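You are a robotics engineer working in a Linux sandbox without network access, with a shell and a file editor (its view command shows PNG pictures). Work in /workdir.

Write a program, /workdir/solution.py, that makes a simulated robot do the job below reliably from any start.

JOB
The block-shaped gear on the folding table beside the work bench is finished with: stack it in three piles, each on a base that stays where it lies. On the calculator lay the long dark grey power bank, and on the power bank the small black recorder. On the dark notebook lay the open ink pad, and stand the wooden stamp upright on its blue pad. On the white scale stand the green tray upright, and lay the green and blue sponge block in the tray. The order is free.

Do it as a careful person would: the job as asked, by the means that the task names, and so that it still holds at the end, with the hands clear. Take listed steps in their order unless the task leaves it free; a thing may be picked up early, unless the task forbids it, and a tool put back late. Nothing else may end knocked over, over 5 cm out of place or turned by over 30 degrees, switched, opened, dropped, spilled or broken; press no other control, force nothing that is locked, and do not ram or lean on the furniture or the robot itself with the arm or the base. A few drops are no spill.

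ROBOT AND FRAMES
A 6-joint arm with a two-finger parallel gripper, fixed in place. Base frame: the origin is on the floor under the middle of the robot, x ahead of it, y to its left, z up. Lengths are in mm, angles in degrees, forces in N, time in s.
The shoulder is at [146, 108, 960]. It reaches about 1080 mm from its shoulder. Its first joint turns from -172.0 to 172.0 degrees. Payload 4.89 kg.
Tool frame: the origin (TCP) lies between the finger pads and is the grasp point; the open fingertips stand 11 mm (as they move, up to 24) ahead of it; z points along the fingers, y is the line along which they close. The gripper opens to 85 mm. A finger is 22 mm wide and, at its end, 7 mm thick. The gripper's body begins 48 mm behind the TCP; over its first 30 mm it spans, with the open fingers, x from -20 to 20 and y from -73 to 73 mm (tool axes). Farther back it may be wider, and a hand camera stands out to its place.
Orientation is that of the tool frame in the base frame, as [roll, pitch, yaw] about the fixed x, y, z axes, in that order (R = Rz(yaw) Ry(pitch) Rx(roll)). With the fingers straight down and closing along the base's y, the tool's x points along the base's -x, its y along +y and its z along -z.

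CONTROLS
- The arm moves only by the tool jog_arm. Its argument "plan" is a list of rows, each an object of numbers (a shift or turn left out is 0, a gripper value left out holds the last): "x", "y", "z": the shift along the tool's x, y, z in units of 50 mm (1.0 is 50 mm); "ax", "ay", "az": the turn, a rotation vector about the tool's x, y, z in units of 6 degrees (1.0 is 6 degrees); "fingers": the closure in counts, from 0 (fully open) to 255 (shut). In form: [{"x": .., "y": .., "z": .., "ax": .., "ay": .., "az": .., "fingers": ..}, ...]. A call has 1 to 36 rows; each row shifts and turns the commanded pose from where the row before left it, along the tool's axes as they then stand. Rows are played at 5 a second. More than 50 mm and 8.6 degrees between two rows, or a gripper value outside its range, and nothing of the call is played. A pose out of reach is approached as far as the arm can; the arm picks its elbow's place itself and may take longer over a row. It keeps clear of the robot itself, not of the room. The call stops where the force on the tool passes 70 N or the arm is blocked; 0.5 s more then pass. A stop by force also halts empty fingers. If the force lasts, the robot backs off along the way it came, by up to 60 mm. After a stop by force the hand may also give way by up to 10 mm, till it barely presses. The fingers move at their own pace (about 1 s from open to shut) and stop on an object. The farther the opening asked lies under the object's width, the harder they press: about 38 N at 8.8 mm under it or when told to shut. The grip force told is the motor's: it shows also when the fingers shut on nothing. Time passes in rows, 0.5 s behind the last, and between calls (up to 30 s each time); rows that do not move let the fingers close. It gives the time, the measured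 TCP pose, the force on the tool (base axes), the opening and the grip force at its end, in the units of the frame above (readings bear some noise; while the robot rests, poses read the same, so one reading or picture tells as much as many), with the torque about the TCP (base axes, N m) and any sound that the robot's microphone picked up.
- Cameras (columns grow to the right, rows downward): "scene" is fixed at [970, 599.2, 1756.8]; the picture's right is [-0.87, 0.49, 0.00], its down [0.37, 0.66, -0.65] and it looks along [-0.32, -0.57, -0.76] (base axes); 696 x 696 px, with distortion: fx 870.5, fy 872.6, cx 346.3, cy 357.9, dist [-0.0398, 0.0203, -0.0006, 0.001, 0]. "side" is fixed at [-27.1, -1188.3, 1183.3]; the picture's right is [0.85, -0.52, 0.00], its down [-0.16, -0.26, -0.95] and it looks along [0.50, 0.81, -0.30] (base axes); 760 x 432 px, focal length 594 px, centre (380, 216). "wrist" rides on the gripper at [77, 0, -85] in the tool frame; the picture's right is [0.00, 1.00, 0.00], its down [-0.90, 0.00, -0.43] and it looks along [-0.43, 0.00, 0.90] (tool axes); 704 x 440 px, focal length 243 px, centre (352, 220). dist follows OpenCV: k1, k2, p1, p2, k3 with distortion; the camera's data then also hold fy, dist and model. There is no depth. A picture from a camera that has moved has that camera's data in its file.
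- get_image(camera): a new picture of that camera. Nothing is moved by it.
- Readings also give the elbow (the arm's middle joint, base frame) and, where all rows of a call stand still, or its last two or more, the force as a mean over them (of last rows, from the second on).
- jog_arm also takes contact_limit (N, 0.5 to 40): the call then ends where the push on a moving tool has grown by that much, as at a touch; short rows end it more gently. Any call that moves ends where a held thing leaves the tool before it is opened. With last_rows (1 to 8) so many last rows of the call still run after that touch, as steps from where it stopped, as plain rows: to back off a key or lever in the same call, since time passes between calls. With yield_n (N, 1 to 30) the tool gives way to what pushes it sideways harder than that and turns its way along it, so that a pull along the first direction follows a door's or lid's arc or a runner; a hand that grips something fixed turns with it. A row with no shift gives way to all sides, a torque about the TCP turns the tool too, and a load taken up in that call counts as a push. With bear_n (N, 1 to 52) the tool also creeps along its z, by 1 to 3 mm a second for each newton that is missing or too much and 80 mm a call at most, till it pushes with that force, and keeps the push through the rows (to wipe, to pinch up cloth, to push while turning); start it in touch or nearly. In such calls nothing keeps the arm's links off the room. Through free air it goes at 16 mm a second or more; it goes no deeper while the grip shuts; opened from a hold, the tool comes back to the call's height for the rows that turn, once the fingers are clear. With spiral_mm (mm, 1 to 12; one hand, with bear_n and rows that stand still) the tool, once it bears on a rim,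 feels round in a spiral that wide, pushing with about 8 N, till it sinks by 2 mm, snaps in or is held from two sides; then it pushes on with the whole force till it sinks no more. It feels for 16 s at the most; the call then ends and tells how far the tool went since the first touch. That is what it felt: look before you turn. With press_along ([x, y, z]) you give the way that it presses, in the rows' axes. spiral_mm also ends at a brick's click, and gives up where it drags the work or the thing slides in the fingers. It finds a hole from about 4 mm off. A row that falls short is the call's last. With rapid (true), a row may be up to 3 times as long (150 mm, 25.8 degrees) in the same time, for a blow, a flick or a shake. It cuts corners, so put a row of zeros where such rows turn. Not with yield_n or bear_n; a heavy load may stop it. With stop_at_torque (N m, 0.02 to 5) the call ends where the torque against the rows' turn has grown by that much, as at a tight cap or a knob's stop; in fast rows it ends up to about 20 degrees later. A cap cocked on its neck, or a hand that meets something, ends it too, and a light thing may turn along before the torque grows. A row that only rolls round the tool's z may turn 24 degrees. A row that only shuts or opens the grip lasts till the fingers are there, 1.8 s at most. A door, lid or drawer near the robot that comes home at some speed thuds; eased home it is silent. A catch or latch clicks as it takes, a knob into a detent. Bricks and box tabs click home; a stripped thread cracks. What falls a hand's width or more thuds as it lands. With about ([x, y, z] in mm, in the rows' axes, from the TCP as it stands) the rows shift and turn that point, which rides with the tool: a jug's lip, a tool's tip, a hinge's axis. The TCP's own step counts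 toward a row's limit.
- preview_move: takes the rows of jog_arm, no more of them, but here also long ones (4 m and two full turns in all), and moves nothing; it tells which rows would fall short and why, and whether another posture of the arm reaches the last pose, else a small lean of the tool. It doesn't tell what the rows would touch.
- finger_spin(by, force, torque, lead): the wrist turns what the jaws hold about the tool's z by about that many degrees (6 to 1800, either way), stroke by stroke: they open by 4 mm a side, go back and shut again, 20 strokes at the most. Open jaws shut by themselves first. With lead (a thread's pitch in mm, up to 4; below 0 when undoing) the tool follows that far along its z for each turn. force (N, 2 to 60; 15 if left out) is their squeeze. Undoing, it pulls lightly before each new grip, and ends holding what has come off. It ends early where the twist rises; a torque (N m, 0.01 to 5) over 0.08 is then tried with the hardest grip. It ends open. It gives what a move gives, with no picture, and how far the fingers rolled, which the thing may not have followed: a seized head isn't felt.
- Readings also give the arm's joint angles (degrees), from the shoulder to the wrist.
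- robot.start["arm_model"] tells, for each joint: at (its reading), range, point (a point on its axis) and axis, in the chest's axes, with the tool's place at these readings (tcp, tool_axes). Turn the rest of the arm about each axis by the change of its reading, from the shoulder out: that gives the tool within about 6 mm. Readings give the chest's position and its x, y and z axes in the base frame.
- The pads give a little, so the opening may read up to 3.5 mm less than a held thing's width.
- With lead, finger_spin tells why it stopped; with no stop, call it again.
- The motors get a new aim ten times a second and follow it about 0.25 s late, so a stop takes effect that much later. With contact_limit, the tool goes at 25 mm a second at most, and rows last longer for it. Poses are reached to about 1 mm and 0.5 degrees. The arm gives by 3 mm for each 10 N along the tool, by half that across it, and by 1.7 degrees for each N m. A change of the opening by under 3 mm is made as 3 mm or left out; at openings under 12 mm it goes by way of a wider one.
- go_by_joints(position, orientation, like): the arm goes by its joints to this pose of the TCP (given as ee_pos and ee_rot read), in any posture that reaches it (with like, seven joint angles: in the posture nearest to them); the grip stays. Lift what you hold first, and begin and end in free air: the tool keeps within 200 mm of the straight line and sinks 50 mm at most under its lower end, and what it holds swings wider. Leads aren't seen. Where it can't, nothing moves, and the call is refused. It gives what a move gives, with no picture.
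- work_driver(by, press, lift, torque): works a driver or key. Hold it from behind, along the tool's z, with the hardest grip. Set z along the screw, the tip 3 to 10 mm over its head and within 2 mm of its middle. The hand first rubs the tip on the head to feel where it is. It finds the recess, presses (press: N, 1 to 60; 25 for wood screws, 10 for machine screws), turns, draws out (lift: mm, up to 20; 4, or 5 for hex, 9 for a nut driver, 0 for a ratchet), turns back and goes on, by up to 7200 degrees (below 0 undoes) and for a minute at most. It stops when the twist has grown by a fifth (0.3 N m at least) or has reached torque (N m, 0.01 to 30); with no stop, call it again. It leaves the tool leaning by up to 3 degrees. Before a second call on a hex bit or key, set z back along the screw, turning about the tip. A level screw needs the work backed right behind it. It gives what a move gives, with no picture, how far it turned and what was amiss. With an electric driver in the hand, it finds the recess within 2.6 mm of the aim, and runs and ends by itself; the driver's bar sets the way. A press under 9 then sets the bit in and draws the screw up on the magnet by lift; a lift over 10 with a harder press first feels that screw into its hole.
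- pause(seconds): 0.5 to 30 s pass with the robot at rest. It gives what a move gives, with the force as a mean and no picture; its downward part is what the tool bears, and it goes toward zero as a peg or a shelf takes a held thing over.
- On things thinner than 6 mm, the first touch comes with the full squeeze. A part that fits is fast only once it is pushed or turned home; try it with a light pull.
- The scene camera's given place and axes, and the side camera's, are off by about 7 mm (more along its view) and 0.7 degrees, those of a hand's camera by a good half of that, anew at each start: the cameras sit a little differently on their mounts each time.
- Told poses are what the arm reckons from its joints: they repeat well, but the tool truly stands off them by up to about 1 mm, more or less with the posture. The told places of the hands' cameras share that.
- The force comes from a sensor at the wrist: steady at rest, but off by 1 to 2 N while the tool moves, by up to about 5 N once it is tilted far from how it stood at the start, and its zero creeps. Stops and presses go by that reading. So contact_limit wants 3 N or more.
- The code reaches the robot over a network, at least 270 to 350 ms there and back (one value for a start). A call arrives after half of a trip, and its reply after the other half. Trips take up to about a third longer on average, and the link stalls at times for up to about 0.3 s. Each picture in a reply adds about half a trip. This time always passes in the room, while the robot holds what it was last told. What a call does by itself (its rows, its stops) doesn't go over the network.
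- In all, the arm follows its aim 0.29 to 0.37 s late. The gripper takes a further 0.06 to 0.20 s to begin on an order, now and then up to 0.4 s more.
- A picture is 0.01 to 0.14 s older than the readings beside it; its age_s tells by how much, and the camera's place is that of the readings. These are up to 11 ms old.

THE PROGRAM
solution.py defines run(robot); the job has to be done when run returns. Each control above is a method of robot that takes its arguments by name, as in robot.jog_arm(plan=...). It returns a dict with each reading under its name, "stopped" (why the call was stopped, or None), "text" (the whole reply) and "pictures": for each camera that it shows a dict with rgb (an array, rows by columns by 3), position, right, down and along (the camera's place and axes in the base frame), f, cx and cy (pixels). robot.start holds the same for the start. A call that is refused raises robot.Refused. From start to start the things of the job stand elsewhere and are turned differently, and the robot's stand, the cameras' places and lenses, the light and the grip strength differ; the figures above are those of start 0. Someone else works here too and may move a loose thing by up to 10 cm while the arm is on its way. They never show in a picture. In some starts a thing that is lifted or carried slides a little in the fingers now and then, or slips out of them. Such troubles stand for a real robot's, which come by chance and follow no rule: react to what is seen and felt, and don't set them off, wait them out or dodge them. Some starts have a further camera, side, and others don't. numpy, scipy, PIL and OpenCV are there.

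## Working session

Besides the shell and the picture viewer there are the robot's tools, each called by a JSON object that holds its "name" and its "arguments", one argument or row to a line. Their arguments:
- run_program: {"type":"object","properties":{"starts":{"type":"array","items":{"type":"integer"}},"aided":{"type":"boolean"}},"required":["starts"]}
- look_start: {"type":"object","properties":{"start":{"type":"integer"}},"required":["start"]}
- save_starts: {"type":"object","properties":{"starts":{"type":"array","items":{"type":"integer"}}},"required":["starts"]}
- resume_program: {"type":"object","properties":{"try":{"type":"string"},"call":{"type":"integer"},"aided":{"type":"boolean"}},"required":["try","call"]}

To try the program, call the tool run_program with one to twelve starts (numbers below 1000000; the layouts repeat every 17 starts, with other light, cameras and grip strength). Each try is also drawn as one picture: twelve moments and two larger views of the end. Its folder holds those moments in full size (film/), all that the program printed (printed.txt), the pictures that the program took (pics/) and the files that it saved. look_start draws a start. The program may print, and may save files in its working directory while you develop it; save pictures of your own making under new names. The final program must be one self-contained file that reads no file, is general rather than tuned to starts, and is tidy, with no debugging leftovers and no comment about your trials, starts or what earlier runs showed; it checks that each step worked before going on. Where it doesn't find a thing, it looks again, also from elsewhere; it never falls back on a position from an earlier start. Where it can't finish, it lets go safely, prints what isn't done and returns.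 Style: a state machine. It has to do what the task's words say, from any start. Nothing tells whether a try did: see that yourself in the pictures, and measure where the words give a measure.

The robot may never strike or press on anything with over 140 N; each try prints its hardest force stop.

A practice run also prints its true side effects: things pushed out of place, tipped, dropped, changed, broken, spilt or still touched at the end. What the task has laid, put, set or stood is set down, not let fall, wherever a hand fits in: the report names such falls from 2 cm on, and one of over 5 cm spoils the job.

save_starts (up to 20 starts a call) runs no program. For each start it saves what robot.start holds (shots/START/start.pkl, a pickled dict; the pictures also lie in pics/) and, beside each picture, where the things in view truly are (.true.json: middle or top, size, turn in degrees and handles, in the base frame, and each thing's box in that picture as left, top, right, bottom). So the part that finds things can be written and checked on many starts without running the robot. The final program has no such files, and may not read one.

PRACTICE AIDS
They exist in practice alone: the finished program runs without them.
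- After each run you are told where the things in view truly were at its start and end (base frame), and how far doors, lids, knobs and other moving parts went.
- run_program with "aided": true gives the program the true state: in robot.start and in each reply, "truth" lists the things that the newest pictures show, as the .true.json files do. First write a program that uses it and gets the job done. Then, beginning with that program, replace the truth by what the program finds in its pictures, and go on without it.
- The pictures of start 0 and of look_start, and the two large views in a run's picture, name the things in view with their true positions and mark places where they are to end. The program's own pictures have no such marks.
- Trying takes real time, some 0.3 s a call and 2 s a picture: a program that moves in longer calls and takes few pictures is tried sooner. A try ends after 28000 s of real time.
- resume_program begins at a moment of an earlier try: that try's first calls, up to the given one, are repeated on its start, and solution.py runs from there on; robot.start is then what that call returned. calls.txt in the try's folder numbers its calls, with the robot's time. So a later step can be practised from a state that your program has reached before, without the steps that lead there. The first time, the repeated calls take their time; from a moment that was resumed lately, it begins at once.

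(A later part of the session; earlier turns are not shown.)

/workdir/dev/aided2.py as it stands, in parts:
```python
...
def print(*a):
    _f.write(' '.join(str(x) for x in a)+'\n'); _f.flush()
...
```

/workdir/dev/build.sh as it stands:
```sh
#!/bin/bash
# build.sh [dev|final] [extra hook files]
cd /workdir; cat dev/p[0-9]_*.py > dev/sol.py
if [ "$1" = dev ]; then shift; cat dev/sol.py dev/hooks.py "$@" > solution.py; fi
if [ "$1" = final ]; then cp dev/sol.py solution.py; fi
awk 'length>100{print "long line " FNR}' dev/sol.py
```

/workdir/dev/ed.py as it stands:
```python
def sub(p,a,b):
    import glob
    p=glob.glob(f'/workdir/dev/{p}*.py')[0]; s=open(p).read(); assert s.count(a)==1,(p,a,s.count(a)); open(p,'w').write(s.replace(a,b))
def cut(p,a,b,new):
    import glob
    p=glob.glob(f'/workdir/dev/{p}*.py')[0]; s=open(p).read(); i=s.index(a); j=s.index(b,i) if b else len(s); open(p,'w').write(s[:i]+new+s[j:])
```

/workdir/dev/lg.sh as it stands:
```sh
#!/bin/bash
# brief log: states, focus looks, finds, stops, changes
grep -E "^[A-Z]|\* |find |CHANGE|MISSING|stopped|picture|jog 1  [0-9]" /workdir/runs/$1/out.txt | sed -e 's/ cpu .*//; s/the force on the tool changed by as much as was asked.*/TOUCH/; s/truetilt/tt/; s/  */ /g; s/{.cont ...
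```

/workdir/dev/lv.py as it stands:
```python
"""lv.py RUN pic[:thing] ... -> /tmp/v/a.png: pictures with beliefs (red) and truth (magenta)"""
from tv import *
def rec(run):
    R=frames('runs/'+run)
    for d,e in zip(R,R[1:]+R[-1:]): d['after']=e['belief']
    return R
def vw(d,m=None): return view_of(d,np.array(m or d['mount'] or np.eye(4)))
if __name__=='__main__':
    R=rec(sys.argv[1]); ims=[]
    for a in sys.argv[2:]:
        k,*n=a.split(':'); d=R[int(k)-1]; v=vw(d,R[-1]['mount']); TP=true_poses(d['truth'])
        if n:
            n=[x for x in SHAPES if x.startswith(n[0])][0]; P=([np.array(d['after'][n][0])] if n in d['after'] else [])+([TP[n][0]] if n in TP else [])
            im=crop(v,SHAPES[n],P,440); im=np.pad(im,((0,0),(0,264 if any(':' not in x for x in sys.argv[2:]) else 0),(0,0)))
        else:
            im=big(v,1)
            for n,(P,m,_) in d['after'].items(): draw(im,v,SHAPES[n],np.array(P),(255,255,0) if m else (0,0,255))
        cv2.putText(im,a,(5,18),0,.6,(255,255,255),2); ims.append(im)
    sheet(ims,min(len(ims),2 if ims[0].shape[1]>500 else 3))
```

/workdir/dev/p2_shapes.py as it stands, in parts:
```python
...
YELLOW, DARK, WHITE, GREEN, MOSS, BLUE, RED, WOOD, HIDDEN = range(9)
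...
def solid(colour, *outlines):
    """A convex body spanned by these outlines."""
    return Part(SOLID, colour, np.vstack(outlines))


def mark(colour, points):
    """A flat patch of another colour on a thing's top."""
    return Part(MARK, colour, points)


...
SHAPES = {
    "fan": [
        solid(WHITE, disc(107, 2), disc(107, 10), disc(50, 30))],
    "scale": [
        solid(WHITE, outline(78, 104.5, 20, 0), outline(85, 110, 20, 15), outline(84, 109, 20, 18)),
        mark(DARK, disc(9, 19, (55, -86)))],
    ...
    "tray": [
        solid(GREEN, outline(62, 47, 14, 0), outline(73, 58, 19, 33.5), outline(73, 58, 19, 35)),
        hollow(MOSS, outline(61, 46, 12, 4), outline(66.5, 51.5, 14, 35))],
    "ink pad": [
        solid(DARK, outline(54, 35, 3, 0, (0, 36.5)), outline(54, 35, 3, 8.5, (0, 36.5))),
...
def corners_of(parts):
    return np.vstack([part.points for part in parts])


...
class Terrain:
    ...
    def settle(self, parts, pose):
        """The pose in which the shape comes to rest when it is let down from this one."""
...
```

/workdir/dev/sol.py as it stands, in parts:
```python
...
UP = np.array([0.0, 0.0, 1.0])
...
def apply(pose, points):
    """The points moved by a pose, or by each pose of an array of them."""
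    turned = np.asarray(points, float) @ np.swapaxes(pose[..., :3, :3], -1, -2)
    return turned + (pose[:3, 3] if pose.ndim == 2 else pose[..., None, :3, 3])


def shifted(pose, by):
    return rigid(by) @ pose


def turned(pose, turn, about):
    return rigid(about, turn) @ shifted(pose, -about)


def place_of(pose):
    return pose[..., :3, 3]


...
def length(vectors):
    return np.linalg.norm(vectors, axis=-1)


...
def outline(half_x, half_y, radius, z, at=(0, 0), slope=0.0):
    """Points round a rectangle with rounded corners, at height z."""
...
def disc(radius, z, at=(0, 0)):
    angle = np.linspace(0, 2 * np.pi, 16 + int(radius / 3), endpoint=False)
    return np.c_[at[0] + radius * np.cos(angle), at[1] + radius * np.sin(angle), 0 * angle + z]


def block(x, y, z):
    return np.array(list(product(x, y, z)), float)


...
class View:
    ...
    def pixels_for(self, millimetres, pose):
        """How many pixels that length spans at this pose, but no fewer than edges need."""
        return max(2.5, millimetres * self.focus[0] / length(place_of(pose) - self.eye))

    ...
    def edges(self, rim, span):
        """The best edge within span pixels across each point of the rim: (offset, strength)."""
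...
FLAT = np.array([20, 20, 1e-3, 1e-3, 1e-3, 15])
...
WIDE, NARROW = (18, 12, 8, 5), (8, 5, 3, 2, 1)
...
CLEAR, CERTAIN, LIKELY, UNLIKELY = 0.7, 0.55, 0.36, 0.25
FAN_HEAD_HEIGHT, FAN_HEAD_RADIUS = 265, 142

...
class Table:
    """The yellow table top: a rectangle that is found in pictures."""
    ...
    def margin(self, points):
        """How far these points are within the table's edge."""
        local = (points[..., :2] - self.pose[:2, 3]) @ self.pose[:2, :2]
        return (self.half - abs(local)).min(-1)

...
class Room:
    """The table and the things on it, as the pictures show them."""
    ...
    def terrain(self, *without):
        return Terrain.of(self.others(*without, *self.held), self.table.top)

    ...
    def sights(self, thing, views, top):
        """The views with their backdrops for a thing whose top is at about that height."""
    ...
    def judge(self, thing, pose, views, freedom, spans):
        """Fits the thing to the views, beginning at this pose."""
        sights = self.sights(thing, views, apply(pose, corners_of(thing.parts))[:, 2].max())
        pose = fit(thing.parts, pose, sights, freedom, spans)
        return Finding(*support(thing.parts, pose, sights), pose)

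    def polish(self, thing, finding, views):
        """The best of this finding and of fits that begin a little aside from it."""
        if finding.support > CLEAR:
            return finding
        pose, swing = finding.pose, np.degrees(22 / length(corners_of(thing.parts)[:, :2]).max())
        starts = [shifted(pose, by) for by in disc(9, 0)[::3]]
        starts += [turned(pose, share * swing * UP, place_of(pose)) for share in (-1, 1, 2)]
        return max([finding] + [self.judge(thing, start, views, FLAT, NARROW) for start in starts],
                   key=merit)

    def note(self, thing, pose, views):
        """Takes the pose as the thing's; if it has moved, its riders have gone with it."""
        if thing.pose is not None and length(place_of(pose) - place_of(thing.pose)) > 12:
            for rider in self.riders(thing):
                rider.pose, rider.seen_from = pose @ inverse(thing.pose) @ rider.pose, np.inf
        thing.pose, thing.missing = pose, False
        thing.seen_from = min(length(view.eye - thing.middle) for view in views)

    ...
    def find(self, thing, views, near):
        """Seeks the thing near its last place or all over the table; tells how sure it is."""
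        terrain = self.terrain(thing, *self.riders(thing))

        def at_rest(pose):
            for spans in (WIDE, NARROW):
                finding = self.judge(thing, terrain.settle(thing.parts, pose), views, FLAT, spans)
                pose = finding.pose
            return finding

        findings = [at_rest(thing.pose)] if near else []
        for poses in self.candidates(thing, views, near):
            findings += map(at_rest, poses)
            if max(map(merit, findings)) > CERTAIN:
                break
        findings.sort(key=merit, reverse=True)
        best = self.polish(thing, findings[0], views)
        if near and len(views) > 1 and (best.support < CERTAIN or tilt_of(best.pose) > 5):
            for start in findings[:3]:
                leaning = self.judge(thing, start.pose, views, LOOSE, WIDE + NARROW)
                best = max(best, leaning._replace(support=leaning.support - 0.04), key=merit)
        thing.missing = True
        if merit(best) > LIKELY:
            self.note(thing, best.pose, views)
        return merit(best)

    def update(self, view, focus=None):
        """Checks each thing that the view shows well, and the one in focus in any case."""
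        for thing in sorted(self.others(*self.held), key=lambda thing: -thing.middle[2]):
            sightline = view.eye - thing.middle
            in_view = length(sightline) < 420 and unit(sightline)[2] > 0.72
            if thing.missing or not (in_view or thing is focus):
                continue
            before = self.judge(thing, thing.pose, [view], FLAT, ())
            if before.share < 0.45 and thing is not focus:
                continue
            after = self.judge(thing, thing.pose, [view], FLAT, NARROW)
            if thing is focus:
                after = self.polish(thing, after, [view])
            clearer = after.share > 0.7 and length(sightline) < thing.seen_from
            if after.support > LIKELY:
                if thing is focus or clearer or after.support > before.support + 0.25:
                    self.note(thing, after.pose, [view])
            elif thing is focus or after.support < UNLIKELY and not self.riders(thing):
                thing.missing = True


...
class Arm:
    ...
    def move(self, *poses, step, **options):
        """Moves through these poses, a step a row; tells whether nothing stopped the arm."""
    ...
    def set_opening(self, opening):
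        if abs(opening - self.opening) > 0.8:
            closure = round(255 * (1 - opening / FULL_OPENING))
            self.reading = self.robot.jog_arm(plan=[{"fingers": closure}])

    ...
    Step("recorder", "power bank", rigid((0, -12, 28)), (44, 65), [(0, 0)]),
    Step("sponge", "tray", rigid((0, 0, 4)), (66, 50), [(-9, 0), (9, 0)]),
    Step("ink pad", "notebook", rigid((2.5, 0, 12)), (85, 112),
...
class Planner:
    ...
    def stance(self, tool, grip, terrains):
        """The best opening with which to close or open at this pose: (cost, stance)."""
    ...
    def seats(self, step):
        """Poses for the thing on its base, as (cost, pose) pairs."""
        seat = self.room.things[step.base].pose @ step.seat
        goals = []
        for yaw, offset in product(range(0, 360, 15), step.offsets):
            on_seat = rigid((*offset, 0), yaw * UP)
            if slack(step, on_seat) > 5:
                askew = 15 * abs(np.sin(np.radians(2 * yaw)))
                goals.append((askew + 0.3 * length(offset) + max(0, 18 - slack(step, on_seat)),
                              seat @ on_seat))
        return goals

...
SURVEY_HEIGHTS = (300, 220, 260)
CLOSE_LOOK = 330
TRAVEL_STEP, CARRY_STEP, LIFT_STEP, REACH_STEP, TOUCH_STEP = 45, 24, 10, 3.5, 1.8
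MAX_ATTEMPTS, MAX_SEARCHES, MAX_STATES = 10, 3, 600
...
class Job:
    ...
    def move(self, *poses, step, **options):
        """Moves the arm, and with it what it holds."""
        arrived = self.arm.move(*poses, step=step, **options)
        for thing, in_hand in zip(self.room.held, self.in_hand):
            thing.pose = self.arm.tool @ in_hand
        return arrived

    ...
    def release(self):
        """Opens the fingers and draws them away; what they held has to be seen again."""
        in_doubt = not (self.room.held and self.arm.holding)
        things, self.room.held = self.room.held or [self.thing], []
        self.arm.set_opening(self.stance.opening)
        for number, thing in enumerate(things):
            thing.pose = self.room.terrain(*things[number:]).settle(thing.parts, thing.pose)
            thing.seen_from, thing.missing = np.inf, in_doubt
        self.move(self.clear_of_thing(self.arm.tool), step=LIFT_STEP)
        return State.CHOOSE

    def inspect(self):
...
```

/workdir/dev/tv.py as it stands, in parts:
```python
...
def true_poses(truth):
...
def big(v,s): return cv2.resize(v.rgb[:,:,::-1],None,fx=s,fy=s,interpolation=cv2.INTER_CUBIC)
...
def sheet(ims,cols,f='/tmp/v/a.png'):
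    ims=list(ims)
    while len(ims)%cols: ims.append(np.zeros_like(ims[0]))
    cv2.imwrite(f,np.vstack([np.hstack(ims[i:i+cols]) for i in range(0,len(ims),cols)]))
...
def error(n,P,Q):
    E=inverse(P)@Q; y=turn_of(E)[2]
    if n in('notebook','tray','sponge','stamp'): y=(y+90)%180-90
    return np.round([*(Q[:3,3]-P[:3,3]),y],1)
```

View /tmp/v/a.png

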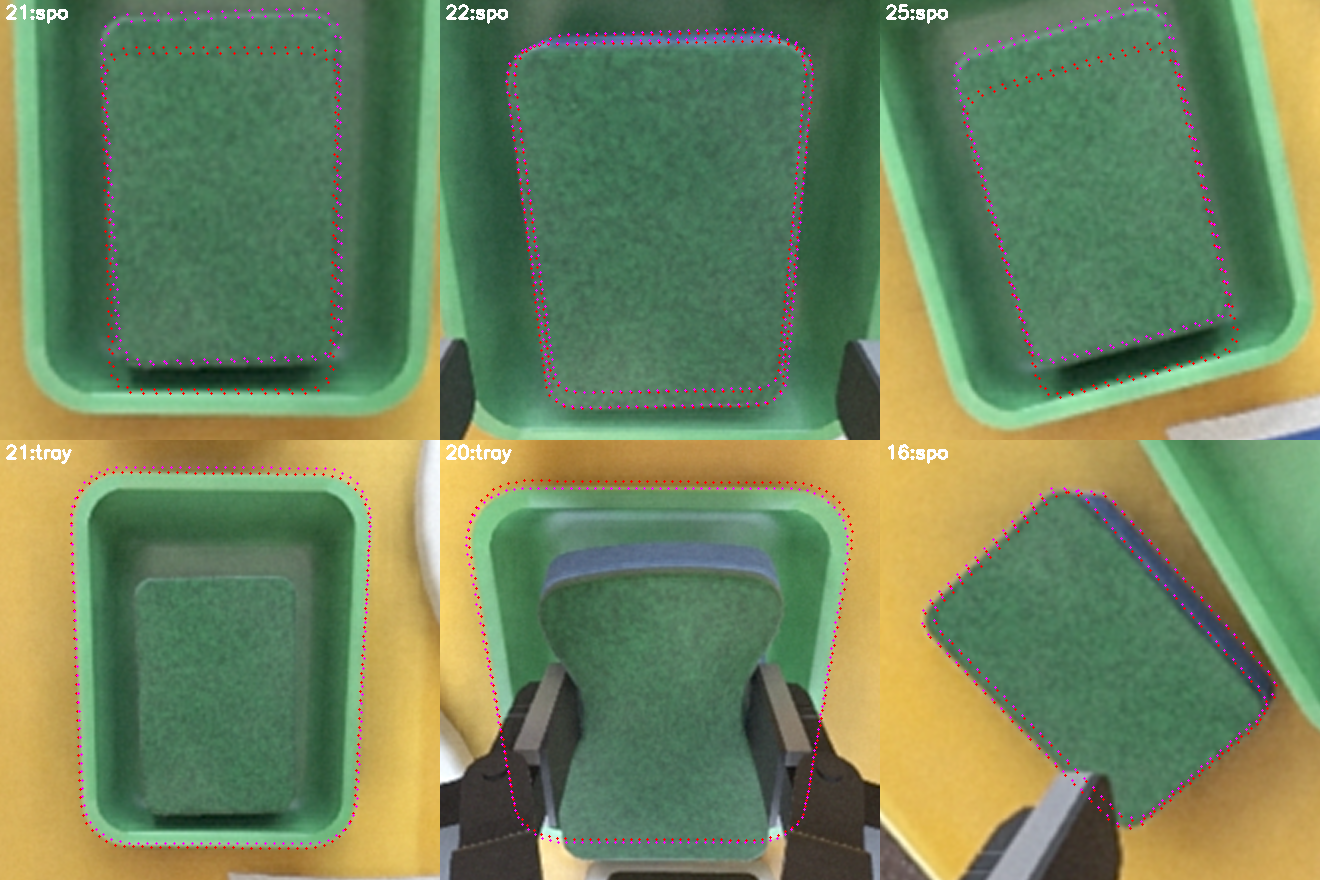

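```bash
cd /workdir && dev/lg.sh 007_start2 200 | sed -E 's/( [0-9.]{4}\/[0-9.]{4})( [0-9.]{4}\/[0-9.]{4})( [0-9.]{4}\/[0-9.]{4})+/\1\2 ../' | grep -v "jog 1 \(0\|2[0-9]\|48\) " | tail -n +12 | cut -c1-150
```

```text
 find stamp False 3 0.53 at [581, 125, 700] tilt 0 err [-2.6, 0.4, -0] yaw -0.3 tt 0
LOCATE calculator None
p4 * calculator 0.57/1.00 0.72/1.00 at [740, -100, 700] tilt 0 err [-0.3, 0.1, -0.2] yaw 0.5 tt 0 from 242
APPROACH power bank calculator
p5 * power bank 0.57/1.00 0.70/1.00 .. at [576, -43, 700] tilt 0 err [0.4, 0.4, -0] yaw 0.3 tt 0 from 1
REACH power bank calculator
p6 * power bank 0.69/0.79 0.68/0.79 .. at [577, -43, 700] tilt 0 err [0.8, 0.4, -0] yaw 0.0 tt 0 from 1
GRIP power bank calculator
 #15 jog 1 51 [575.9, -42.3, 719] [179.9, 0, -120] F [0, -0.8, 0.7] w 78.0 25.5 t 34.5 
CARRY power bank calculator
 #16 jog 3 [576.9, -42.8, 746] [180, 0, -119.9] F [-0.2, -0.2, -0.2] w 68.2 0.0 t 36.3 stopped in row 3: the held thing left the tool; the commanded p
RELEASE power bank calculator
LOCATE power bank calculator
 find power bank True 1 0.76 at [577, -43, 700] tilt 0 err [-0.2, 0.5, -0] yaw 0.6 tt 0
p8 * power bank 0.75/1.00 0.77/1.00 at [576, -43, 700] tilt 0 err [-0.9, 0.3, -0] yaw 0.5 tt 0 from 268
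 find power bank True 2 0.78 at [576, -43, 700] tilt 0 err [-0.6, 0.5, -0] yaw 0.6 tt 0
APPROACH power bank calculator
p9 * power bank 0.65/1.00 0.74/1.00 at [577, -43, 700] tilt 0 err [-0.2, -0.5, -0] yaw 0.5 tt 0 from 145
REACH power bank calculator
p10 * power bank 0.70/0.70 0.69/0.70 .. at [576, -43, 700] tilt 0 err [-0.8, -0.5, -0] yaw 0.4 tt 0 fro
GRIP power bank calculator
 #30 jog 1 51 [576.2, -43.6, 718.9] [-180, -0.2, 60.5] F [-1, -0.2, 3.5] w 78.0 25.2 t 62.6 
CARRY power bank calculator
SET_DOWN power bank calculator
 #34 jog 27 c4 [739.7, -100.4, 734.9] [179.9, -3.4, 90.6] F [-0.2, -0.2, -4.1] w 78.0 25.1 t 72.6 stopped in row 21: TOUCH
RELEASE power bank calculator
LOCATE power bank calculator
 CHANGE power bank [740, -100, 762] -> [740, -100, 730] 3
p12 * power bank 0.74/1.00 0.74/1.00 at [740, -99, 716] tilt 3 err [0.2, 0.2, -0.2] yaw 0.7 tt 3 from 237
APPROACH recorder power bank
p13 * recorder 0.59/1.00 0.79/1.00 at [620, -218, 700] tilt 0 err [0.2, 0.6, -0] yaw 0.4 tt 0 from 147
REACH recorder power bank
p14 * recorder 0.77/1.00 0.77/1.00 at [620, -219, 700] tilt 0 err [0.1, 0.3, -0] yaw 0.3 tt 0 from 120
GRIP recorder power bank
 #47 jog 1 105 [619.7, -218.2, 726] [179.7, -0.3, 90.3] F [-0.2, 0.1, 0.1] w 60.1 25.0 t 93.3 
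CARRY recorder power bank
 #48 jog 3 [619.7, -218, 753.6] [179.7, -0.3, 90.3] F [0.3, 0.2, -0.6] w 50.3 0.1 t 95.3 stopped in row 3: the held thing left the tool; the commanded
RELEASE recorder power bank
LOCATE recorder power bank
 find recorder True 1 0.83 at [620, -218, 700] tilt 0 err [-0, 0.6, -0] yaw 0.6 tt 0
p16 * recorder 0.74/1.00 0.74/1.00 at [620, -218, 700] tilt 0 err [-0.1, 1.1, -0] yaw 0.5 tt 0 from 267
 find recorder True 2 0.80 at [620, -218, 700] tilt 0 err [-0.1, 0.7, -0] yaw 0.6 tt 0
APPROACH recorder power bank
p17 * recorder 0.79/1.00 0.79/1.00 at [620, -218, 700] tilt 0 err [0.2, 0.7, -0] yaw 0.5 tt 0 from 148
REACH recorder power bank
p18 * recorder 0.76/1.00 0.78/1.00 at [620, -218, 700] tilt 0 err [-0.1, 0.5, -0] yaw 0.4 tt 0 from 120
GRIP recorder power bank
 #64 jog 1 105 [619.8, -217.6, 725.7] [-179.9, 0.3, 90.2] F [0.1, -0.5, 0.3] w 60.1 24.9 t 124.9 
CARRY recorder power bank
SET_DOWN recorder power bank
 #68 jog 34 c4 [740.2, -90.1, 770.4] [-179.9, -2.8, 90.8] F [-0.2, -0.5, 0.4] w 60.1 24.5 t 132.9 stopped in row 10: TOUCH
RELEASE recorder power bank
LOCATE recorder power bank
 CHANGE small recorder [741, -90, 773] -> [740, -90, 760] 3
p20 * recorder 0.61/1.00 0.62/1.00 .. at [742, -89, 744] tilt 3 err [1.7, 0.1, -0.7] yaw 2.9 tt 3 from 
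APPROACH sponge tray
p21 * sponge 0.58/1.00 0.72/1.00 at [628, -382, 700] tilt 0 err [0.1, 0.7, -0.5] yaw nan tt None from 148
REACH sponge tray
p22 * sponge 0.66/0.96 0.66/0.95 .. at [628, -383, 700] tilt 0 err [0.1, 0.4, -0.5] yaw nan tt None fro
GRIP sponge tray
 #81 jog 1 117 [628.8, -382.9, 734.5] [-179.7, 0.2, 90.8] F [-0.6, 0.1, 3.8] w 48.4 6.1 t 162.9 
CARRY sponge tray
SET_DOWN sponge tray
 #87 jog 26 c4 [750.2, -309.6, 741] [179.9, 0, 90.5] F [-0.1, -0.2, 2.1] w 48.4 5.6 t 175.9 stopped in row 22: TOUCH
RELEASE sponge tray
LOCATE sponge tray
 CHANGE sponge [750, -310, 752] -> [751, -310, 720] None
p25 * sponge 0.42/1.00 0.43/1.00 .. at [751, -319, 704] tilt 0 err [0, -9, -0.5] yaw nan tt None from 2
APPROACH sponge tray
p26 * sponge 0.40/1.00 0.36/1.00 .. at [751, -309, 704] tilt 0 err [-0.3, 0.9, -0.5] yaw nan tt None fr
REACH sponge tray
p27 * sponge 0.48/1.00 0.54/1.00 .. at [751, -310, 704] tilt 0 err [0.1, 0.4, -0.5] yaw nan tt None fro
GRIP sponge tray
 #101 jog 1 117 [751.6, -321.1, 742.3] [-179.8, 0.3, 90.6] F [-0.6, -0.2, 3.6] w 48.4 5.0 t 198.1 
CARRY sponge tray
SET_DOWN sponge tray
 #105 jog 26 c4 [751.8, -321.4, 744.4] [179.9, -0.2, 90.6] F [-0.9, 0.1, 2] w 48.0 4.6 t 207.1 stopped in row 22: TOUCH
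RELEASE sponge tray
LOCATE sponge tray
 CHANGE sponge [752, -310, 752] -> [752, -310, 720] None
p29 * sponge 0.40/1.00 0.40/1.00 .. at [752, -319, 704] tilt 0 err [0, -9, -0.5] yaw nan tt None from 2
LOCATE notebook tray
p30 * notebook 0.30/1.00 0.56/0.91 .. at [940, 96, 700] tilt 0 err [-10, -4.4, -0] yaw 0.4 tt 0 from 23
LOCATE ink pad tray
p31 * ink pad 0.54/1.00 0.79/1.00 at [643, -523, 700] tilt 0 err [0.4, 1.2, 0.5] yaw 0.7 tt 0 from 239
APPROACH ink pad notebook
p32 * ink pad 0.61/0.95 0.64/0.95 .. at [643, -523, 700] tilt 0 err [0.2, 0.5, 0.5] yaw 0.9 tt 0 from 1
REACH ink pad notebook
p33 * ink pad 0.59/0.92 0.56/0.92 .. at [643, -523, 700] tilt 0 err [-0.1, 0.7, 0.5] yaw 1.0 tt 0 from 
GRIP ink pad notebook
 #122 jog 1 69 [678.1, -531.3, 723.8] [179.7, 0.2, 77.8] F [0.2, 0, 6.5] w 72.5 26.8 t 240.1 
CARRY ink pad notebook
 #124 jog 29 [580.3, 16.2, 777.6] [-179.9, -0.2, -140.5] F [-0.4, -0.3, 0] w 62.0 0.0 t 248.0 stopped in row 25: the held thing left the tool; the com
RELEASE ink pad notebook
LOCATE ink pad notebook
 CHANGE ink pad [643, -524, 708] -> [601, -53, 708] 0
 find ink pad True 1 0.75 at [601, -52, 700] tilt 0 err [-0.4, 1.1, 0.5] yaw 0.7 tt 0
p35 * ink pad 0.71/1.00 0.72/1.00 at [600, -52, 700] tilt 0 err [-0.8, 0.9, 0.5] yaw 0.5 tt 0 from 267
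 find ink pad True 2 0.74 at [601, -52, 700] tilt 0 err [-0.5, 1.1, 0.5] yaw 0.7 tt 0
APPROACH ink pad notebook
p36 * ink pad 0.70/0.95 0.71/0.95 at [601, -52, 700] tilt 0 err [0, 1.1, 0.5] yaw 0.7 tt 0 from 145
REACH ink pad notebook
p37 * ink pad 0.66/0.92 0.63/0.92 .. at [601, -52, 700] tilt 0 err [0.3, 0.9, 0.5] yaw 0.8 tt 0 from 12
GRIP ink pad notebook
 #138 jog 1 69 [583.9, -21.4, 723.6] [-179.5, 0.1, -150.4] F [-1.7, 0, 8.2] w 72.5 25.5 t 270.6 
CARRY ink pad notebook
SET_DOWN ink pad notebook
 #144 jog 22 c4 [891.3, 98.7, 739.9] [-179.6, 0.1, -89.8] F [-0.1, -0.3, 1] w 72.5 25.8 t 284.0 stopped in row 12: TOUCH
RELEASE ink pad notebook
LOCATE ink pad notebook
 CHANGE ink pad [928, 98, 736] -> [928, 98, 721] 0
p40 * ink pad 0.73/1.00 0.74/1.00 at [927, 98, 712] tilt 0 err [-0.9, 0.1, -0.5] yaw 0.1 tt 0 from 238
APPROACH stamp ink pad
p41 * stamp 0.54/1.00 0.57/1.00 .. at [583, 125, 700] tilt 0 err [-0.9, 0.1, -0] yaw -0.2 tt 0 from 170
 #153 jog 1 99 [582.9, 125.2, 803.9] [179.6, -0.4, -127.7] F [0, -0.2, 0.1] w 52.3 0.2 t 298.1 
REACH stamp ink pad
p42 * stamp 0.52/1.00 0.53/1.00 .. at [583, 124, 700] tilt 0 err [-0.8, -0.7, -0] yaw -0.7 tt 0 from 13
GRIP stamp ink pad
 #157 jog 1 201 [583.7, 124.6, 762.1] [-179.9, -0.3, -127.2] F [0.4, -0.5, 0.6] w 28.5 23.1 t 305.5 
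CARRY stamp ink pad
SET_DOWN stamp ink pad
 #163 jog 28 c4 [891.6, 98.6, 788.9] [-179.9, -0.1, -119.8] F [0.4, -0.3, 0.5] w 28.5 23.2 t 317.2 stopped in row 13: TOUCH
RELEASE stamp ink pad
 #164 jog 1 99 [891.6, 98.6, 788.9] [-179.9, -0.1, -119.8] F [0.4, -0.6, -0.2] w 51.9 0.1 t 318.9 
LOCATE stamp ink pad
 CHANGE rubber stamp [892, 98, 779] -> [892, 99, 761] 0
p45 * stamp 0.74/1.00 0.77/1.00 at [891, 99, 726] tilt 0 err [-0.7, 0.5, -1] yaw 0.4 tt 0 from 238
APPROACH tray scale
p46 * tray 0.55/0.95 0.64/0.95 .. at [752, -299, 700] tilt 0 err [1.6, 1.3, 0.5] yaw 0.8 tt 0 from 178
 #172 jog 1 177 [747.4, -225.2, 779] [-169.4, 14.8, -176.8] F [-0.4, 0.1, -1.3] w 25.7 0.1 t 334.7 
REACH tray scale
p47 * tray 0.34/0.88 0.34/0.88 .. at [762, -296, 700] tilt 0 err [11.6, 4.1, 0.5] yaw 0.6 tt 0 from 155
RELEASE tray scale
LOCATE tray scale
 find tray True 1 0.39 at [754, -301, 735] tilt 0 err [4.3, -1.3, 35.5] yaw 0.6 tt 0
p49 * tray 0.11/1.00 0.37/1.00 .. at [749, -299, 735] tilt 0 err [-1.4, 1.3, 35.5] yaw 0.5 tt 0 from 26
 find tray True 2 0.76 at [750, -300, 700] tilt 1 err [0.5, 0.3, 0.1] yaw 0.6 tt 0
APPROACH sponge tray
p50 * sponge 0.40/1.00 0.46/1.00 .. at [752, -310, 704] tilt 0 err [-0.4, 0.5, -0.5] yaw nan tt None fr
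REACH sponge tray
p51 * sponge 0.51/0.83 0.53/0.83 .. at [752, -310, 704] tilt 0 err [-0.2, 0, -0.5] yaw nan tt None from
GRIP sponge tray
 #190 jog 1 117 [752.5, -321.5, 738.7] [-179.9, 0.1, 90.7] F [-0.3, -0.4, 3.7] w 48.4 5.8 t 369.2 
CARRY sponge tray
SET_DOWN sponge tray
 #194 jog 26 c4 [751.4, -320.9, 740] [-179.7, -0.6, 90.7] F [0.3, -0.5, 2.5] w 48.4 5.1 t 378.3 stopped in row 22: TOUCH
RELEASE sponge tray
LOCATE sponge tray
 CHANGE sponge [752, -310, 752] -> [751, -310, 720] None
p53 * sponge 0.44/1.00 0.45/1.00 .. at [751, -309, 703] tilt 1 err [0.5, 1, -1] yaw nan tt None from 23
APPROACH tray scale
p54 * tray 0.62/0.95 0.68/0.95 .. at [751, -299, 700] tilt 1 err [1.6, 0.9, 0.1] yaw 0.3 tt 0 from 178
 #204 jog 1 207 [746.4, -225.9, 778.6] [-170.3, 14.4, -176.8] F [-0.4, 0.1, -1.4] w 15.6 0.0 t 397.4 
REACH tray scale
p55 * tray 0.45/0.82 0.43/0.81 .. at [751, -298, 700] tilt 1 err [0.9, 1.7, 0.1] yaw 0.8 tt 0 from 148
GRIP tray scale
 #208 jog 1 255 [748, -231.5, 737] [-170.2, 14.4, -177.3] F [-0.4, -0.4, -1.2] w 2.7 22.0 t 404.4 
CARRY tray scale
SET_DOWN tray scale
 #214 jog 28 c4 [745.7, 206, 755.6] [-169.8, 14.9, -177.3] F [-0.4, 0.1, -0.6] w 2.7 22.4 t 419.1 stopped in row 17: TOUCH
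RELEASE tray scale
 #215 jog 1 177 [745.7, 205.9, 755.6] [-169.8, 15, -177.3] F [-0.4, -0.2, -1.4] w 26.1 0.1 t 420.8 
LOCATE tray scale
 CHANGE green parts tray [749, 138, 762] -> [748, 137, 735] 0
 CHANGE sponge [749, 128, 764] -> [749, 127, 738] None
p58 * tray 0.61/1.00 0.74/1.00 at [748, 136, 718] tilt 0 err [0.2, -0.7, 0.5] yaw 0.5 tt 0 from 238
INSPECT tray scale
LOCATE power bank scale
p59 * power bank 0.55/0.89 0.55/0.90 .. at [740, -99, 716] tilt 3 err [-0.1, 1.7, -0.2] yaw 0.8 tt 3 fr
LOCATE tray scale
p60 * tray 0.61/1.00 0.62/1.00 .. at [748, 137, 718] tilt 0 err [0.3, 0.2, 0.5] yaw 0.4 tt 0 from 237
END {'power bank': 2, 'recorder': 2, 'sponge': 3, 'ink pad': 2, 'stamp': 1, 'tray': 2} {} [225, 60]
```

```bash
cd /workdir && cat > dev/lv2.py <<'E'
"""lv2.py RUN pic:thing ... : backdrop + rim points coloured by edge strength at the TRUE-started fit"""
from lv import *
def room_of(d):
    t=Table.__new__(Table); t.top=700; t.pose=np.array(d['table'][0]); t.half=np.array(d['table'][1]); t.parts=[solid(YELLOW, block(*np.outer(t.half, (-1, 1)), [0]))]
    r=Room(t)
    for n,(P,m,s) in d['belief'].items(): th=r.things[n]; th.pose=np.array(P); th.missing=m; th.seen_from=s
    r.held=[r.things[n] for n in d['held']]; return r
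if __name__=='__main__':
    ims=[]
    for a in sys.argv[1:]:
        if ':' not in a: R=rec(a); continue
        k,n=a.split(':'); d=R[int(k)-1]; v=vw(d); n=[x for x in SHAPES if x.startswith(n)][0]; r=room_of(d); th=r.things[n]
        P=th.pose.copy(); T=true_poses(d['truth']).get(n)
        if T: P[:2,3]=T[0][:2,3]
        f=r.judge(th,P,[v],FLAT,(2,1)); S=r.sights(th,[v],apply(P,corners_of(th.parts))[:,2].max())[0]
        rim,sh=v.rim(th.parts,f.pose,S.backdrop); sp=v.pixels_for(1.5,P); o,s=v.edges(rim,1.5*sp); im=big(v,1); im[S.backdrop==HIDDEN]=im[S.backdrop==HIDDEN]//2+(0,0,60)
        for p,oo,ss,al,nn in zip(rim.pixels,o,s,rim.alike,rim.normals):
            q=ss*np.exp(-.5*(oo/sp)**2); cv2.circle(im,tuple(np.int32(np.rint(p)).tolist()),1 if al else 2,(255*int(al),int(min(255,q*400)),int(max(0,255-q*400))),-1)
        cv2.putText(im,f'{a} {f.support:.2f} {f.share:.2f}',(5,18),0,.6,(255,255,255),2); ims.append(im)
    sheet(ims,min(2,len(ims)))
E
python dev/lv2.py 007_start2 47:tray 55:tray 30:note 42:stamp
```

```text
(no output)
```

View /tmp/v/a.png

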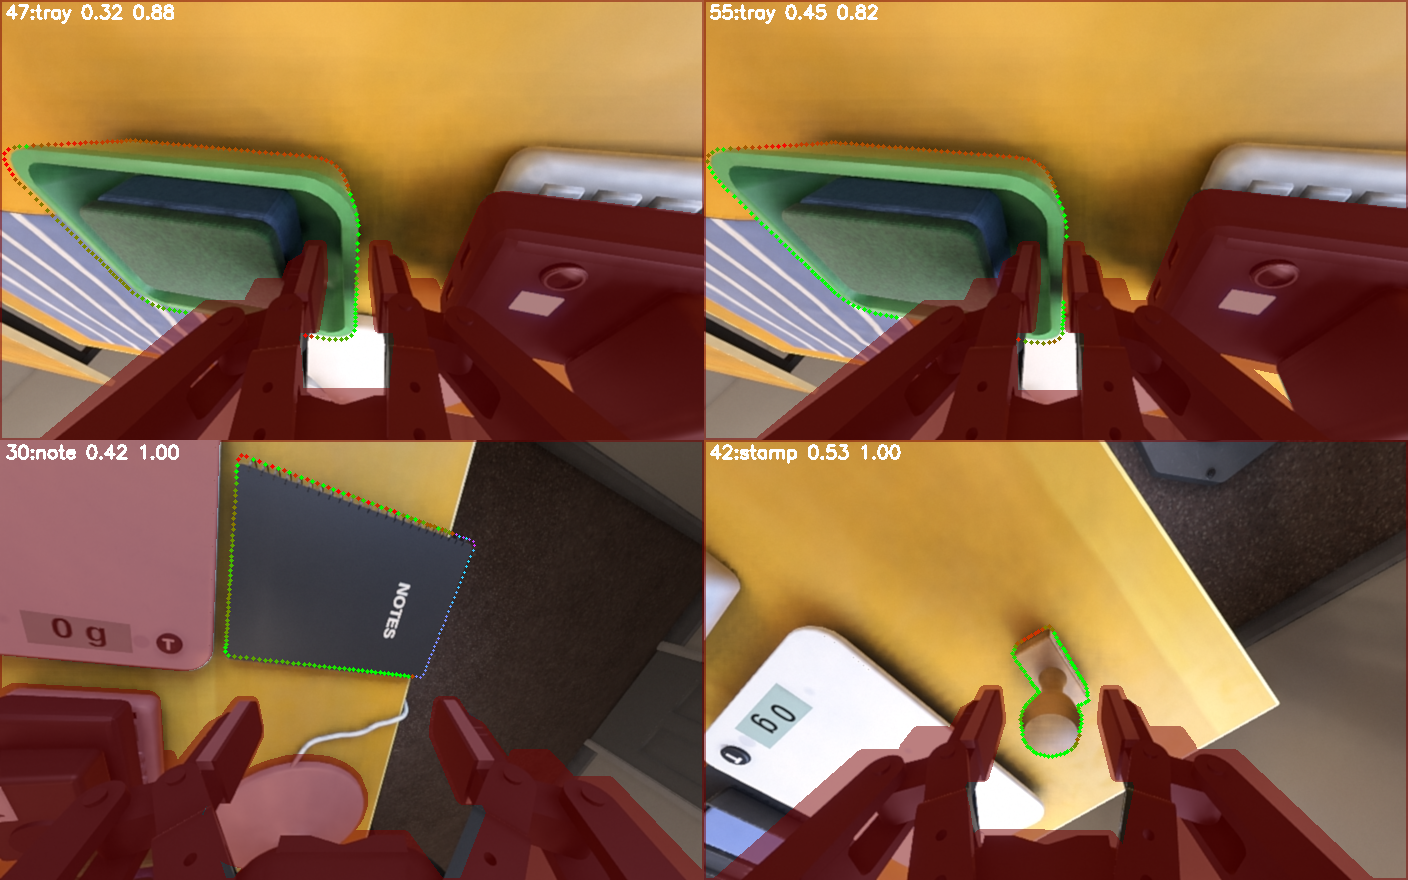

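```bash
cd /workdir/dev && python - <<'E'
from ed import *
sub('p2','''outline(73, 58, 19, 35)),
''','''outline(73, 58, 19, 35)),
        mark(GREEN, outline(73, 58, 19, 35)),
''')
sub('p6','(66, 50), [(-9, 0), (9, 0)]','(68, 53), [(0, 0)]')
sub('p6','0.3 * length(offset)','0.6 * length(offset)')
E
cat > t_replay.py <<'E'
from lv2 import *
import re,collections
def focus_cases(run):
    out=[];k=0
    for l in open(f'/workdir/runs/{run}/out.txt'):
        m=re.search(r'picture (\d+)',l)
        if m: k=int(m[1])
        m=re.match(r'\s+\* ([a-z ]+?) \d',l)
        if m: out.append((k,m[1]))
    return out
def perr(n,P,T):
    c=np.array([2.5,0,0]) if n=='notebook' else np.zeros(3)
    return length((apply(P,c)-apply(T,c))[:2]), abs(error(n,T,P)[3]+90)%180-90
if __name__=='__main__':
    os.chdir('/workdir'); St=collections.defaultdict(list)
    for run in sys.argv[1:]:
        R=rec(run)
        for k,n in focus_cases(run):
            d=R[k-1]; T=true_poses(d['truth']).get(n)
            if T is None or n not in d['belief']: continue
            r=room_of(d); th=r.things[n]
            if perr(n,th.pose,T[0])[0]>16 or abs(th.pose[2,3]-T[0][2,3])>8: continue
            v=vw(d); r.update(v,th); e,y=perr(n,th.pose,T[0]); f=r.judge(th,th.pose,[v],FLAT,())
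            St[n].append((e,abs(y),f.support))
            if e>4 or abs(y)>5 or th.missing: print(run,k,n,round(e,1),round(y,1),f'{f.support:.2f}/{f.share:.2f}',th.missing)
    for n,a in St.items(): a=np.array(a); print(f'{n:11}',len(a),'err',a[:,0].mean().round(1),a[:,0].max().round(1),'yaw',a[:,1].max().round(1),'support',np.percentile(a[:,2],[0,10,50]).round(2))
E
cd .. && bash dev/build.sh && python dev/t_replay.py 006_start0 007_start2 007_start3 007_start10 007_start15
```

```text
007_start2 25 sponge 9.0 1.0 0.48/1.00 False
007_start2 29 sponge 9.0 -0.2 0.45/1.00 False
007_start2 30 notebook 10.0 0.4 0.56/0.93 False
007_start3 26 sponge 11.0 -0.4 0.44/1.00 False
007_start10 22 sponge 8.7 -0.5 0.46/1.00 False
007_start10 26 sponge 8.9 -1.0 0.46/1.00 False
007_start10 30 sponge 8.3 -0.8 0.44/1.00 False
007_start10 34 sponge 8.8 -0.6 0.47/1.00 False
007_start10 38 sponge 9.2 -0.3 0.48/1.00 False
007_start10 42 sponge 9.4 -0.8 0.49/1.00 False
007_start10 46 sponge 8.5 -0.7 0.47/1.00 False
007_start10 50 sponge 8.4 -0.2 0.48/1.00 False
007_start10 54 sponge 9.1 -0.5 0.50/1.00 False
007_start10 58 sponge 10.6 -0.9 0.47/1.00 False
007_start15 21 sponge 9.2 -1.7 0.53/1.00 False
007_start15 25 sponge 11.3 0.2 0.57/1.00 False
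007_start15 29 sponge 11.8 -0.2 0.55/1.00 False
007_start15 33 sponge 12.6 -0.1 0.53/1.00 False
007_start15 37 sponge 13.4 0.2 0.55/1.00 False
007_start15 41 sponge 12.6 -0.4 0.55/1.00 False
007_start15 45 sponge 11.4 -1.0 0.56/1.00 False
007_start15 49 sponge 12.1 -0.3 0.50/1.00 False
007_start15 53 sponge 14.4 -0.4 0.53/1.00 False
007_start15 58 sponge 11.4 -0.9 0.53/1.00 False
calculator  5 err 0.8 1.1 yaw 0.5 support [0.71 0.71 0.72]
power bank  31 err 1.3 3.3 yaw 0.8 support [0.52 0.55 0.7 ]
recorder    18 err 1.1 3.9 yaw 2.9 support [0.62 0.72 0.77]
tray        25 err 1.3 4.0 yaw 0.8 support [0.42 0.55 0.75]
sponge      77 err 4.0 14.4 yaw 1.7 support [0.44 0.47 0.53]
notebook    6 err 3.1 10.0 yaw 0.7 support [0.54 0.54 0.6 ]
ink pad     27 err 1.1 2.9 yaw 1.0 support [0.56 0.63 0.72]
stamp       19 err 0.8 1.6 yaw 2.8 support [0.47 0.49 0.57]
scale       2 err 1.5 1.9 yaw 0.1 support [0.78 0.78 0.8 ]
```

```bash
cd /workdir && cat > /tmp/a.py <<'E'
import sys; sys.path.insert(0,'/workdir/dev')
from t_replay import *
for run in ['006_start0','007_start2','007_start3','007_start10','007_start15']:
    R=rec(run)
    for k,n in focus_cases(run):
        if n!='notebook': continue
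        d=R[k-1]; v=vw(d); r=room_of(d); th=r.things[n]; T=true_poses(d['truth'])[n][0]
        print(run,k,'prior',np.round(apply(th.pose,(2.5,0,0))-apply(T,(2.5,0,0)),1))
        for s in [th.pose,T]+[shifted(th.pose,b) for b in disc(9,0)[::3]]:
            f=r.judge(th,s,[v],FLAT,NARROW); print('    ',np.round(apply(f.pose,(2.5,0,0))-apply(T,(2.5,0,0)),1)[:2],round(f.support,2),round(f.share,2),end='')
        print()
E
python /tmp/a.py
```

```text
006_start0 19 prior [-7.1 -2.2 -0. ]
     [-10.4  -1.4] 0.55 0.88     [ 0.8 -1.4] 0.54 1.0     [ 0.8 -1.4] 0.54 1.0     [ 0.8 -1.4] 0.54 1.0     [-10.6  -1.4] 0.54 0.82     [-12.   -1.4] 0.51 0.78     [-11.1  -1.4] 0.52 0.78     [-11.   -1.4] 0.52 0.79     [ 0.8 -1.4] 0.54 1.0
006_start0 41 prior [-3.9  1.9 -0. ]
     [-1.3  1.7] 0.65 1.0     [-1.3  1.7] 0.65 1.0     [-1.3  1.7] 0.65 1.0     [-1.3  1.7] 0.65 1.0     [-11.5   1.7] 0.6 0.78     [-11.3   1.7] 0.59 0.78     [-11.3   1.7] 0.6 0.78     [-1.3  1.7] 0.65 1.0     [-1.3  1.7] 0.65 1.0
007_start2 30 prior [-4.7  3.  -0. ]
     [-10.    0.5] 0.56 0.91     [ 0.4 -0.5] 0.53 1.0     [ 0.4 -0. ] 0.53 1.0     [0.4 1.2] 0.51 1.0     [-10.    9.8] 0.21 0.93     [-15.1   0.2] 0.51 0.74     [0.4 0.4] 0.52 1.0     [ 0.4 -0.5] 0.52 1.0     [0.4 0.3] 0.53 1.0
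007_start3 27 prior [-4.9 -4.5 -0. ]
     [-9.8 -0.9] 0.5 0.79     [-0.4 -1. ] 0.52 1.0     [-0.4 -1. ] 0.54 1.0     [-0.5 -0.5] 0.53 1.0     [-12.5  -1. ] 0.49 0.78     [-13.1  -0.6] 0.47 0.78     [-4.8 -4.5] 0.26 0.98     [-0.6 -8.4] 0.19 1.0     [-0.4 -1. ] 0.54 1.0
007_start10 59 prior [ 1.4  2.9 -0. ]
     [1.2 0.3] 0.64 0.96     [1.2 0.3] 0.63 0.96     [6.6 0.4] 0.41 0.95     [1.2 0.3] 0.64 0.96     [1.2 0.3] 0.64 0.96     [1.2 0.3] 0.64 0.96     [1.2 0.3] 0.64 0.96     [1.2 0.3] 0.63 0.96     [5.8 0.4] 0.44 0.95
007_start15 59 prior [ 2.6 -3.  -0. ]
     [ 0.1 -2.4] 0.72 0.97     [ 0.1 -2.4] 0.72 0.97     [9.6 0.7] 0.36 0.95     [ 0.1 -2.4] 0.72 0.97     [ 0.1 -2.4] 0.72 0.97     [ 0.1 -2.4] 0.72 0.97     [ 0.1 -2.4] 0.72 0.97     [ 0.1 -2.4] 0.72 0.97     [ 0.1 -2.4] 0.72 0.97
```

```bash
cd /workdir/dev && python - <<'E'
from ed import *
cut('p4','    def polish','    def note','''    def polish(self, thing, finding, views, margin):
        """This finding, unless a fit that begins a little aside beats it by the margin."""
        if finding.support > CLEAR:
            return finding
        pose, swing = finding.pose, np.degrees(22 / length(corners_of(thing.parts)[:, :2]).max())
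        starts = [shifted(pose, by) for by in disc(9, 0)[::3]]
        starts += [turned(pose, share * swing * UP, place_of(pose)) for share in (-1, 1, 2)]
        rivals = [self.judge(thing, start, views, FLAT, NARROW) for start in starts]
        return max([finding] + rivals,
                   key=lambda one: one.support * one.share + margin * (one is finding))

''')
sub('p4',"findings[0], views)","findings[0], views, 0)")
sub('p4',"""            if thing is focus:
                after = self.polish(thing, after, [view])
""","""            rough = CLOSE_LOOK < thing.seen_from < np.inf
            after = self.polish(thing, after, [view], 0 if rough else 0.16)
""")
sub('p4',"FAN_HEAD_HEIGHT, FAN","CLOSE_LOOK = 330\nFAN_HEAD_HEIGHT, FAN")
sub('p7',"CLOSE_LOOK = 330\n","")
cut('p7','''        in_doubt = not''','''        self.move(self.clear_of''','''        in_doubt = not (self.room.held and self.arm.holding)
        self.arm.set_opening(self.stance.opening)
        while self.room.held:
            thing = self.room.held[0]
            thing.pose = self.room.terrain().settle(thing.parts, thing.pose)
            thing.seen_from = np.inf
            self.room.held.remove(thing)
        self.thing.missing = in_doubt
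''')
E
cd .. && bash dev/build.sh && python dev/t_replay.py 006_start0 007_start2 007_start3 007_start10 007_start15; for r in 007_start3 007_start10; do dev/lg.sh $r 200 | sed -E 's/( [0-9.]{4}\/[0-9.]{4})( [0-9.]{4}\/[0-9.]{4})( [0-9.]{4}\/[0-9.]{4})+/\1\2 ../' | grep -E "APPROACH|left|CHANGE|find .* True|MISSING|c6|c8" | grep -v sponge | cut -c1-150; done
```

```text
006_start0 28 stamp 0.6 -44.2 0.41/1.00 False
007_start2 25 sponge 9.0 1.0 0.48/1.00 False
007_start2 26 sponge 4.2 0.8 0.36/1.00 False
007_start2 29 sponge 9.0 -0.2 0.45/1.00 False
007_start2 50 sponge 7.3 0.8 0.34/1.00 False
007_start3 26 sponge 11.0 -0.4 0.44/1.00 False
007_start10 22 sponge 8.7 -0.5 0.46/1.00 False
007_start10 26 sponge 8.9 -1.0 0.46/1.00 False
007_start10 27 sponge 4.2 -0.1 0.41/1.00 False
007_start10 30 sponge 8.3 -0.8 0.44/1.00 False
007_start10 34 sponge 8.8 -0.6 0.47/1.00 False
007_start10 35 sponge 4.9 0.0 0.40/1.00 False
007_start10 38 sponge 9.2 -0.3 0.48/1.00 False
007_start10 39 sponge 4.3 0.4 0.42/1.00 False
007_start10 42 sponge 9.4 -0.8 0.49/1.00 False
007_start10 43 sponge 7.7 -0.5 0.41/1.00 False
007_start10 46 sponge 8.5 -0.7 0.47/1.00 False
007_start10 50 sponge 8.4 -0.2 0.48/1.00 False
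007_start10 51 sponge 4.5 0.1 0.39/1.00 False
007_start10 54 sponge 9.1 -0.5 0.50/1.00 False
007_start10 55 sponge 8.0 0.3 0.47/1.00 False
007_start10 58 sponge 10.6 -0.9 0.47/1.00 False
007_start15 21 sponge 9.2 -1.7 0.53/1.00 False
007_start15 25 sponge 11.3 0.2 0.57/1.00 False
007_start15 26 sponge 10.1 0.3 0.41/1.00 False
007_start15 29 sponge 11.8 -0.2 0.55/1.00 False
007_start15 30 sponge 10.2 -0.5 0.47/1.00 False
007_start15 33 sponge 12.6 -0.1 0.53/1.00 False
007_start15 34 sponge 11.5 -0.2 0.46/1.00 False
007_start15 37 sponge 13.4 0.2 0.55/1.00 False
007_start15 38 sponge 12.4 0.0 0.40/1.00 False
007_start15 41 sponge 12.6 -0.4 0.55/1.00 False
007_start15 42 sponge 11.1 -0.8 0.44/1.00 False
007_start15 45 sponge 11.4 -1.0 0.56/1.00 False
007_start15 46 sponge 10.8 -0.7 0.48/1.00 False
007_start15 49 sponge 12.1 -0.3 0.50/1.00 False
007_start15 50 sponge 11.5 -0.5 0.46/1.00 False
007_start15 53 sponge 14.4 -0.4 0.53/1.00 False
007_start15 54 sponge 14.0 -0.2 0.45/1.00 False
007_start15 58 sponge 11.4 -0.9 0.53/1.00 False
calculator  5 err 0.8 1.1 yaw 0.5 support [0.71 0.71 0.72]
power bank  31 err 1.3 3.3 yaw 0.8 support [0.52 0.55 0.7 ]
recorder    18 err 1.1 3.9 yaw 2.9 support [0.62 0.72 0.77]
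tray        25 err 1.2 2.0 yaw 1.4 support [0.39 0.54 0.75]
sponge      77 err 5.5 14.4 yaw 1.7 support [0.34 0.41 0.53]
notebook    6 err 1.5 2.4 yaw 0.7 support [0.53 0.53 0.59]
ink pad     27 err 1.1 2.9 yaw 1.0 support [0.56 0.63 0.72]
stamp       19 err 0.8 1.5 yaw 44.2 support [0.41 0.47 0.57]
scale       2 err 1.5 1.9 yaw 0.1 support [0.78 0.78 0.8 ]
APPROACH power bank calculator
 find power bank True 1 0.77 at [540, -60, 700] tilt 0 err [-0.9, -1.1, -0] yaw 0.1 tt 0
 find power bank True 2 0.77 at [540, -60, 700] tilt 0 err [-0.6, -1.1, -0] yaw 0.2 tt 0
APPROACH power bank calculator
 CHANGE power bank [541, -59, 714] -> [550, -97, 714] 0
p11 * power bank 0.30/0.79 0.30/0.79 .. MISSING at [550, -71, 700] tilt 0 err [-0.1, 26, -0] yaw 0.1 tt
 find power bank True 1 0.74 at [549, -98, 700] tilt 0 err [-0.8, -1, -0] yaw 0.3 tt 0
 find power bank True 2 0.71 at [550, -98, 700] tilt 0 err [-0.1, -1, -0] yaw 0.6 tt 0
APPROACH power bank calculator
 CHANGE power bank [691, -151, 762] -> [691, -151, 730] 3
APPROACH recorder power bank
 CHANGE small recorder [691, -165, 772] -> [691, -165, 758] 3
APPROACH ink pad notebook
 CHANGE ink pad [902, 47, 737] -> [902, 47, 721] 0
APPROACH stamp ink pad
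 CHANGE rubber stamp [902, 83, 779] -> [902, 83, 761] 0
APPROACH tray scale
 CHANGE green parts tray [696, 87, 761] -> [697, 86, 735] 0
APPROACH power bank calculator
 #19 jog 8 [610.3, -85.1, 767.8] [179.7, 1.7, 88.2] F [-0.1, -0.1, 0.3] w 68.2 0.0 t 42.6 stopped in row 5: the held thing left the tool; the commande
 CHANGE power bank [540, -10, 714] -> [556, -41, 714] 0
 find power bank True 1 0.75 at [557, -39, 700] tilt 0 err [1.2, 1.5, -0] yaw -0.1 tt 0
 find power bank True 2 0.76 at [557, -40, 700] tilt 0 err [1.1, 1.2, -0] yaw -0.1 tt 0
APPROACH power bank calculator
 CHANGE power bank [657, -138, 760] -> [658, -138, 730] 3
APPROACH recorder power bank
 CHANGE small recorder [658, -150, 774] -> [658, -150, 760] 3
APPROACH ink pad notebook
 #254 jog 36 [518.1, -349.4, 743.9] [179.8, 0.6, 110.1] F [0, -0.7, -0.3] w 61.9 0.1 t 441.6 stopped in row 13: the held thing left the tool; the comm
 CHANGE ink pad [626, -593, 708] -> [567, -381, 708] 0
 find ink pad True 1 0.78 at [569, -380, 700] tilt 0 err [1.9, 1.3, 0.5] yaw 0.5 tt 0
 find ink pad True 2 0.75 at [569, -380, 700] tilt 0 err [1.4, 1.2, 0.5] yaw 0.4 tt 0
APPROACH ink pad notebook
 CHANGE ink pad [916, 193, 737] -> [916, 193, 721] 0
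APPROACH stamp ink pad
 CHANGE rubber stamp [915, 159, 780] -> [912, 162, 761] 0
APPROACH tray scale
 CHANGE green parts tray [701, 140, 751] -> [701, 140, 735] 0
```

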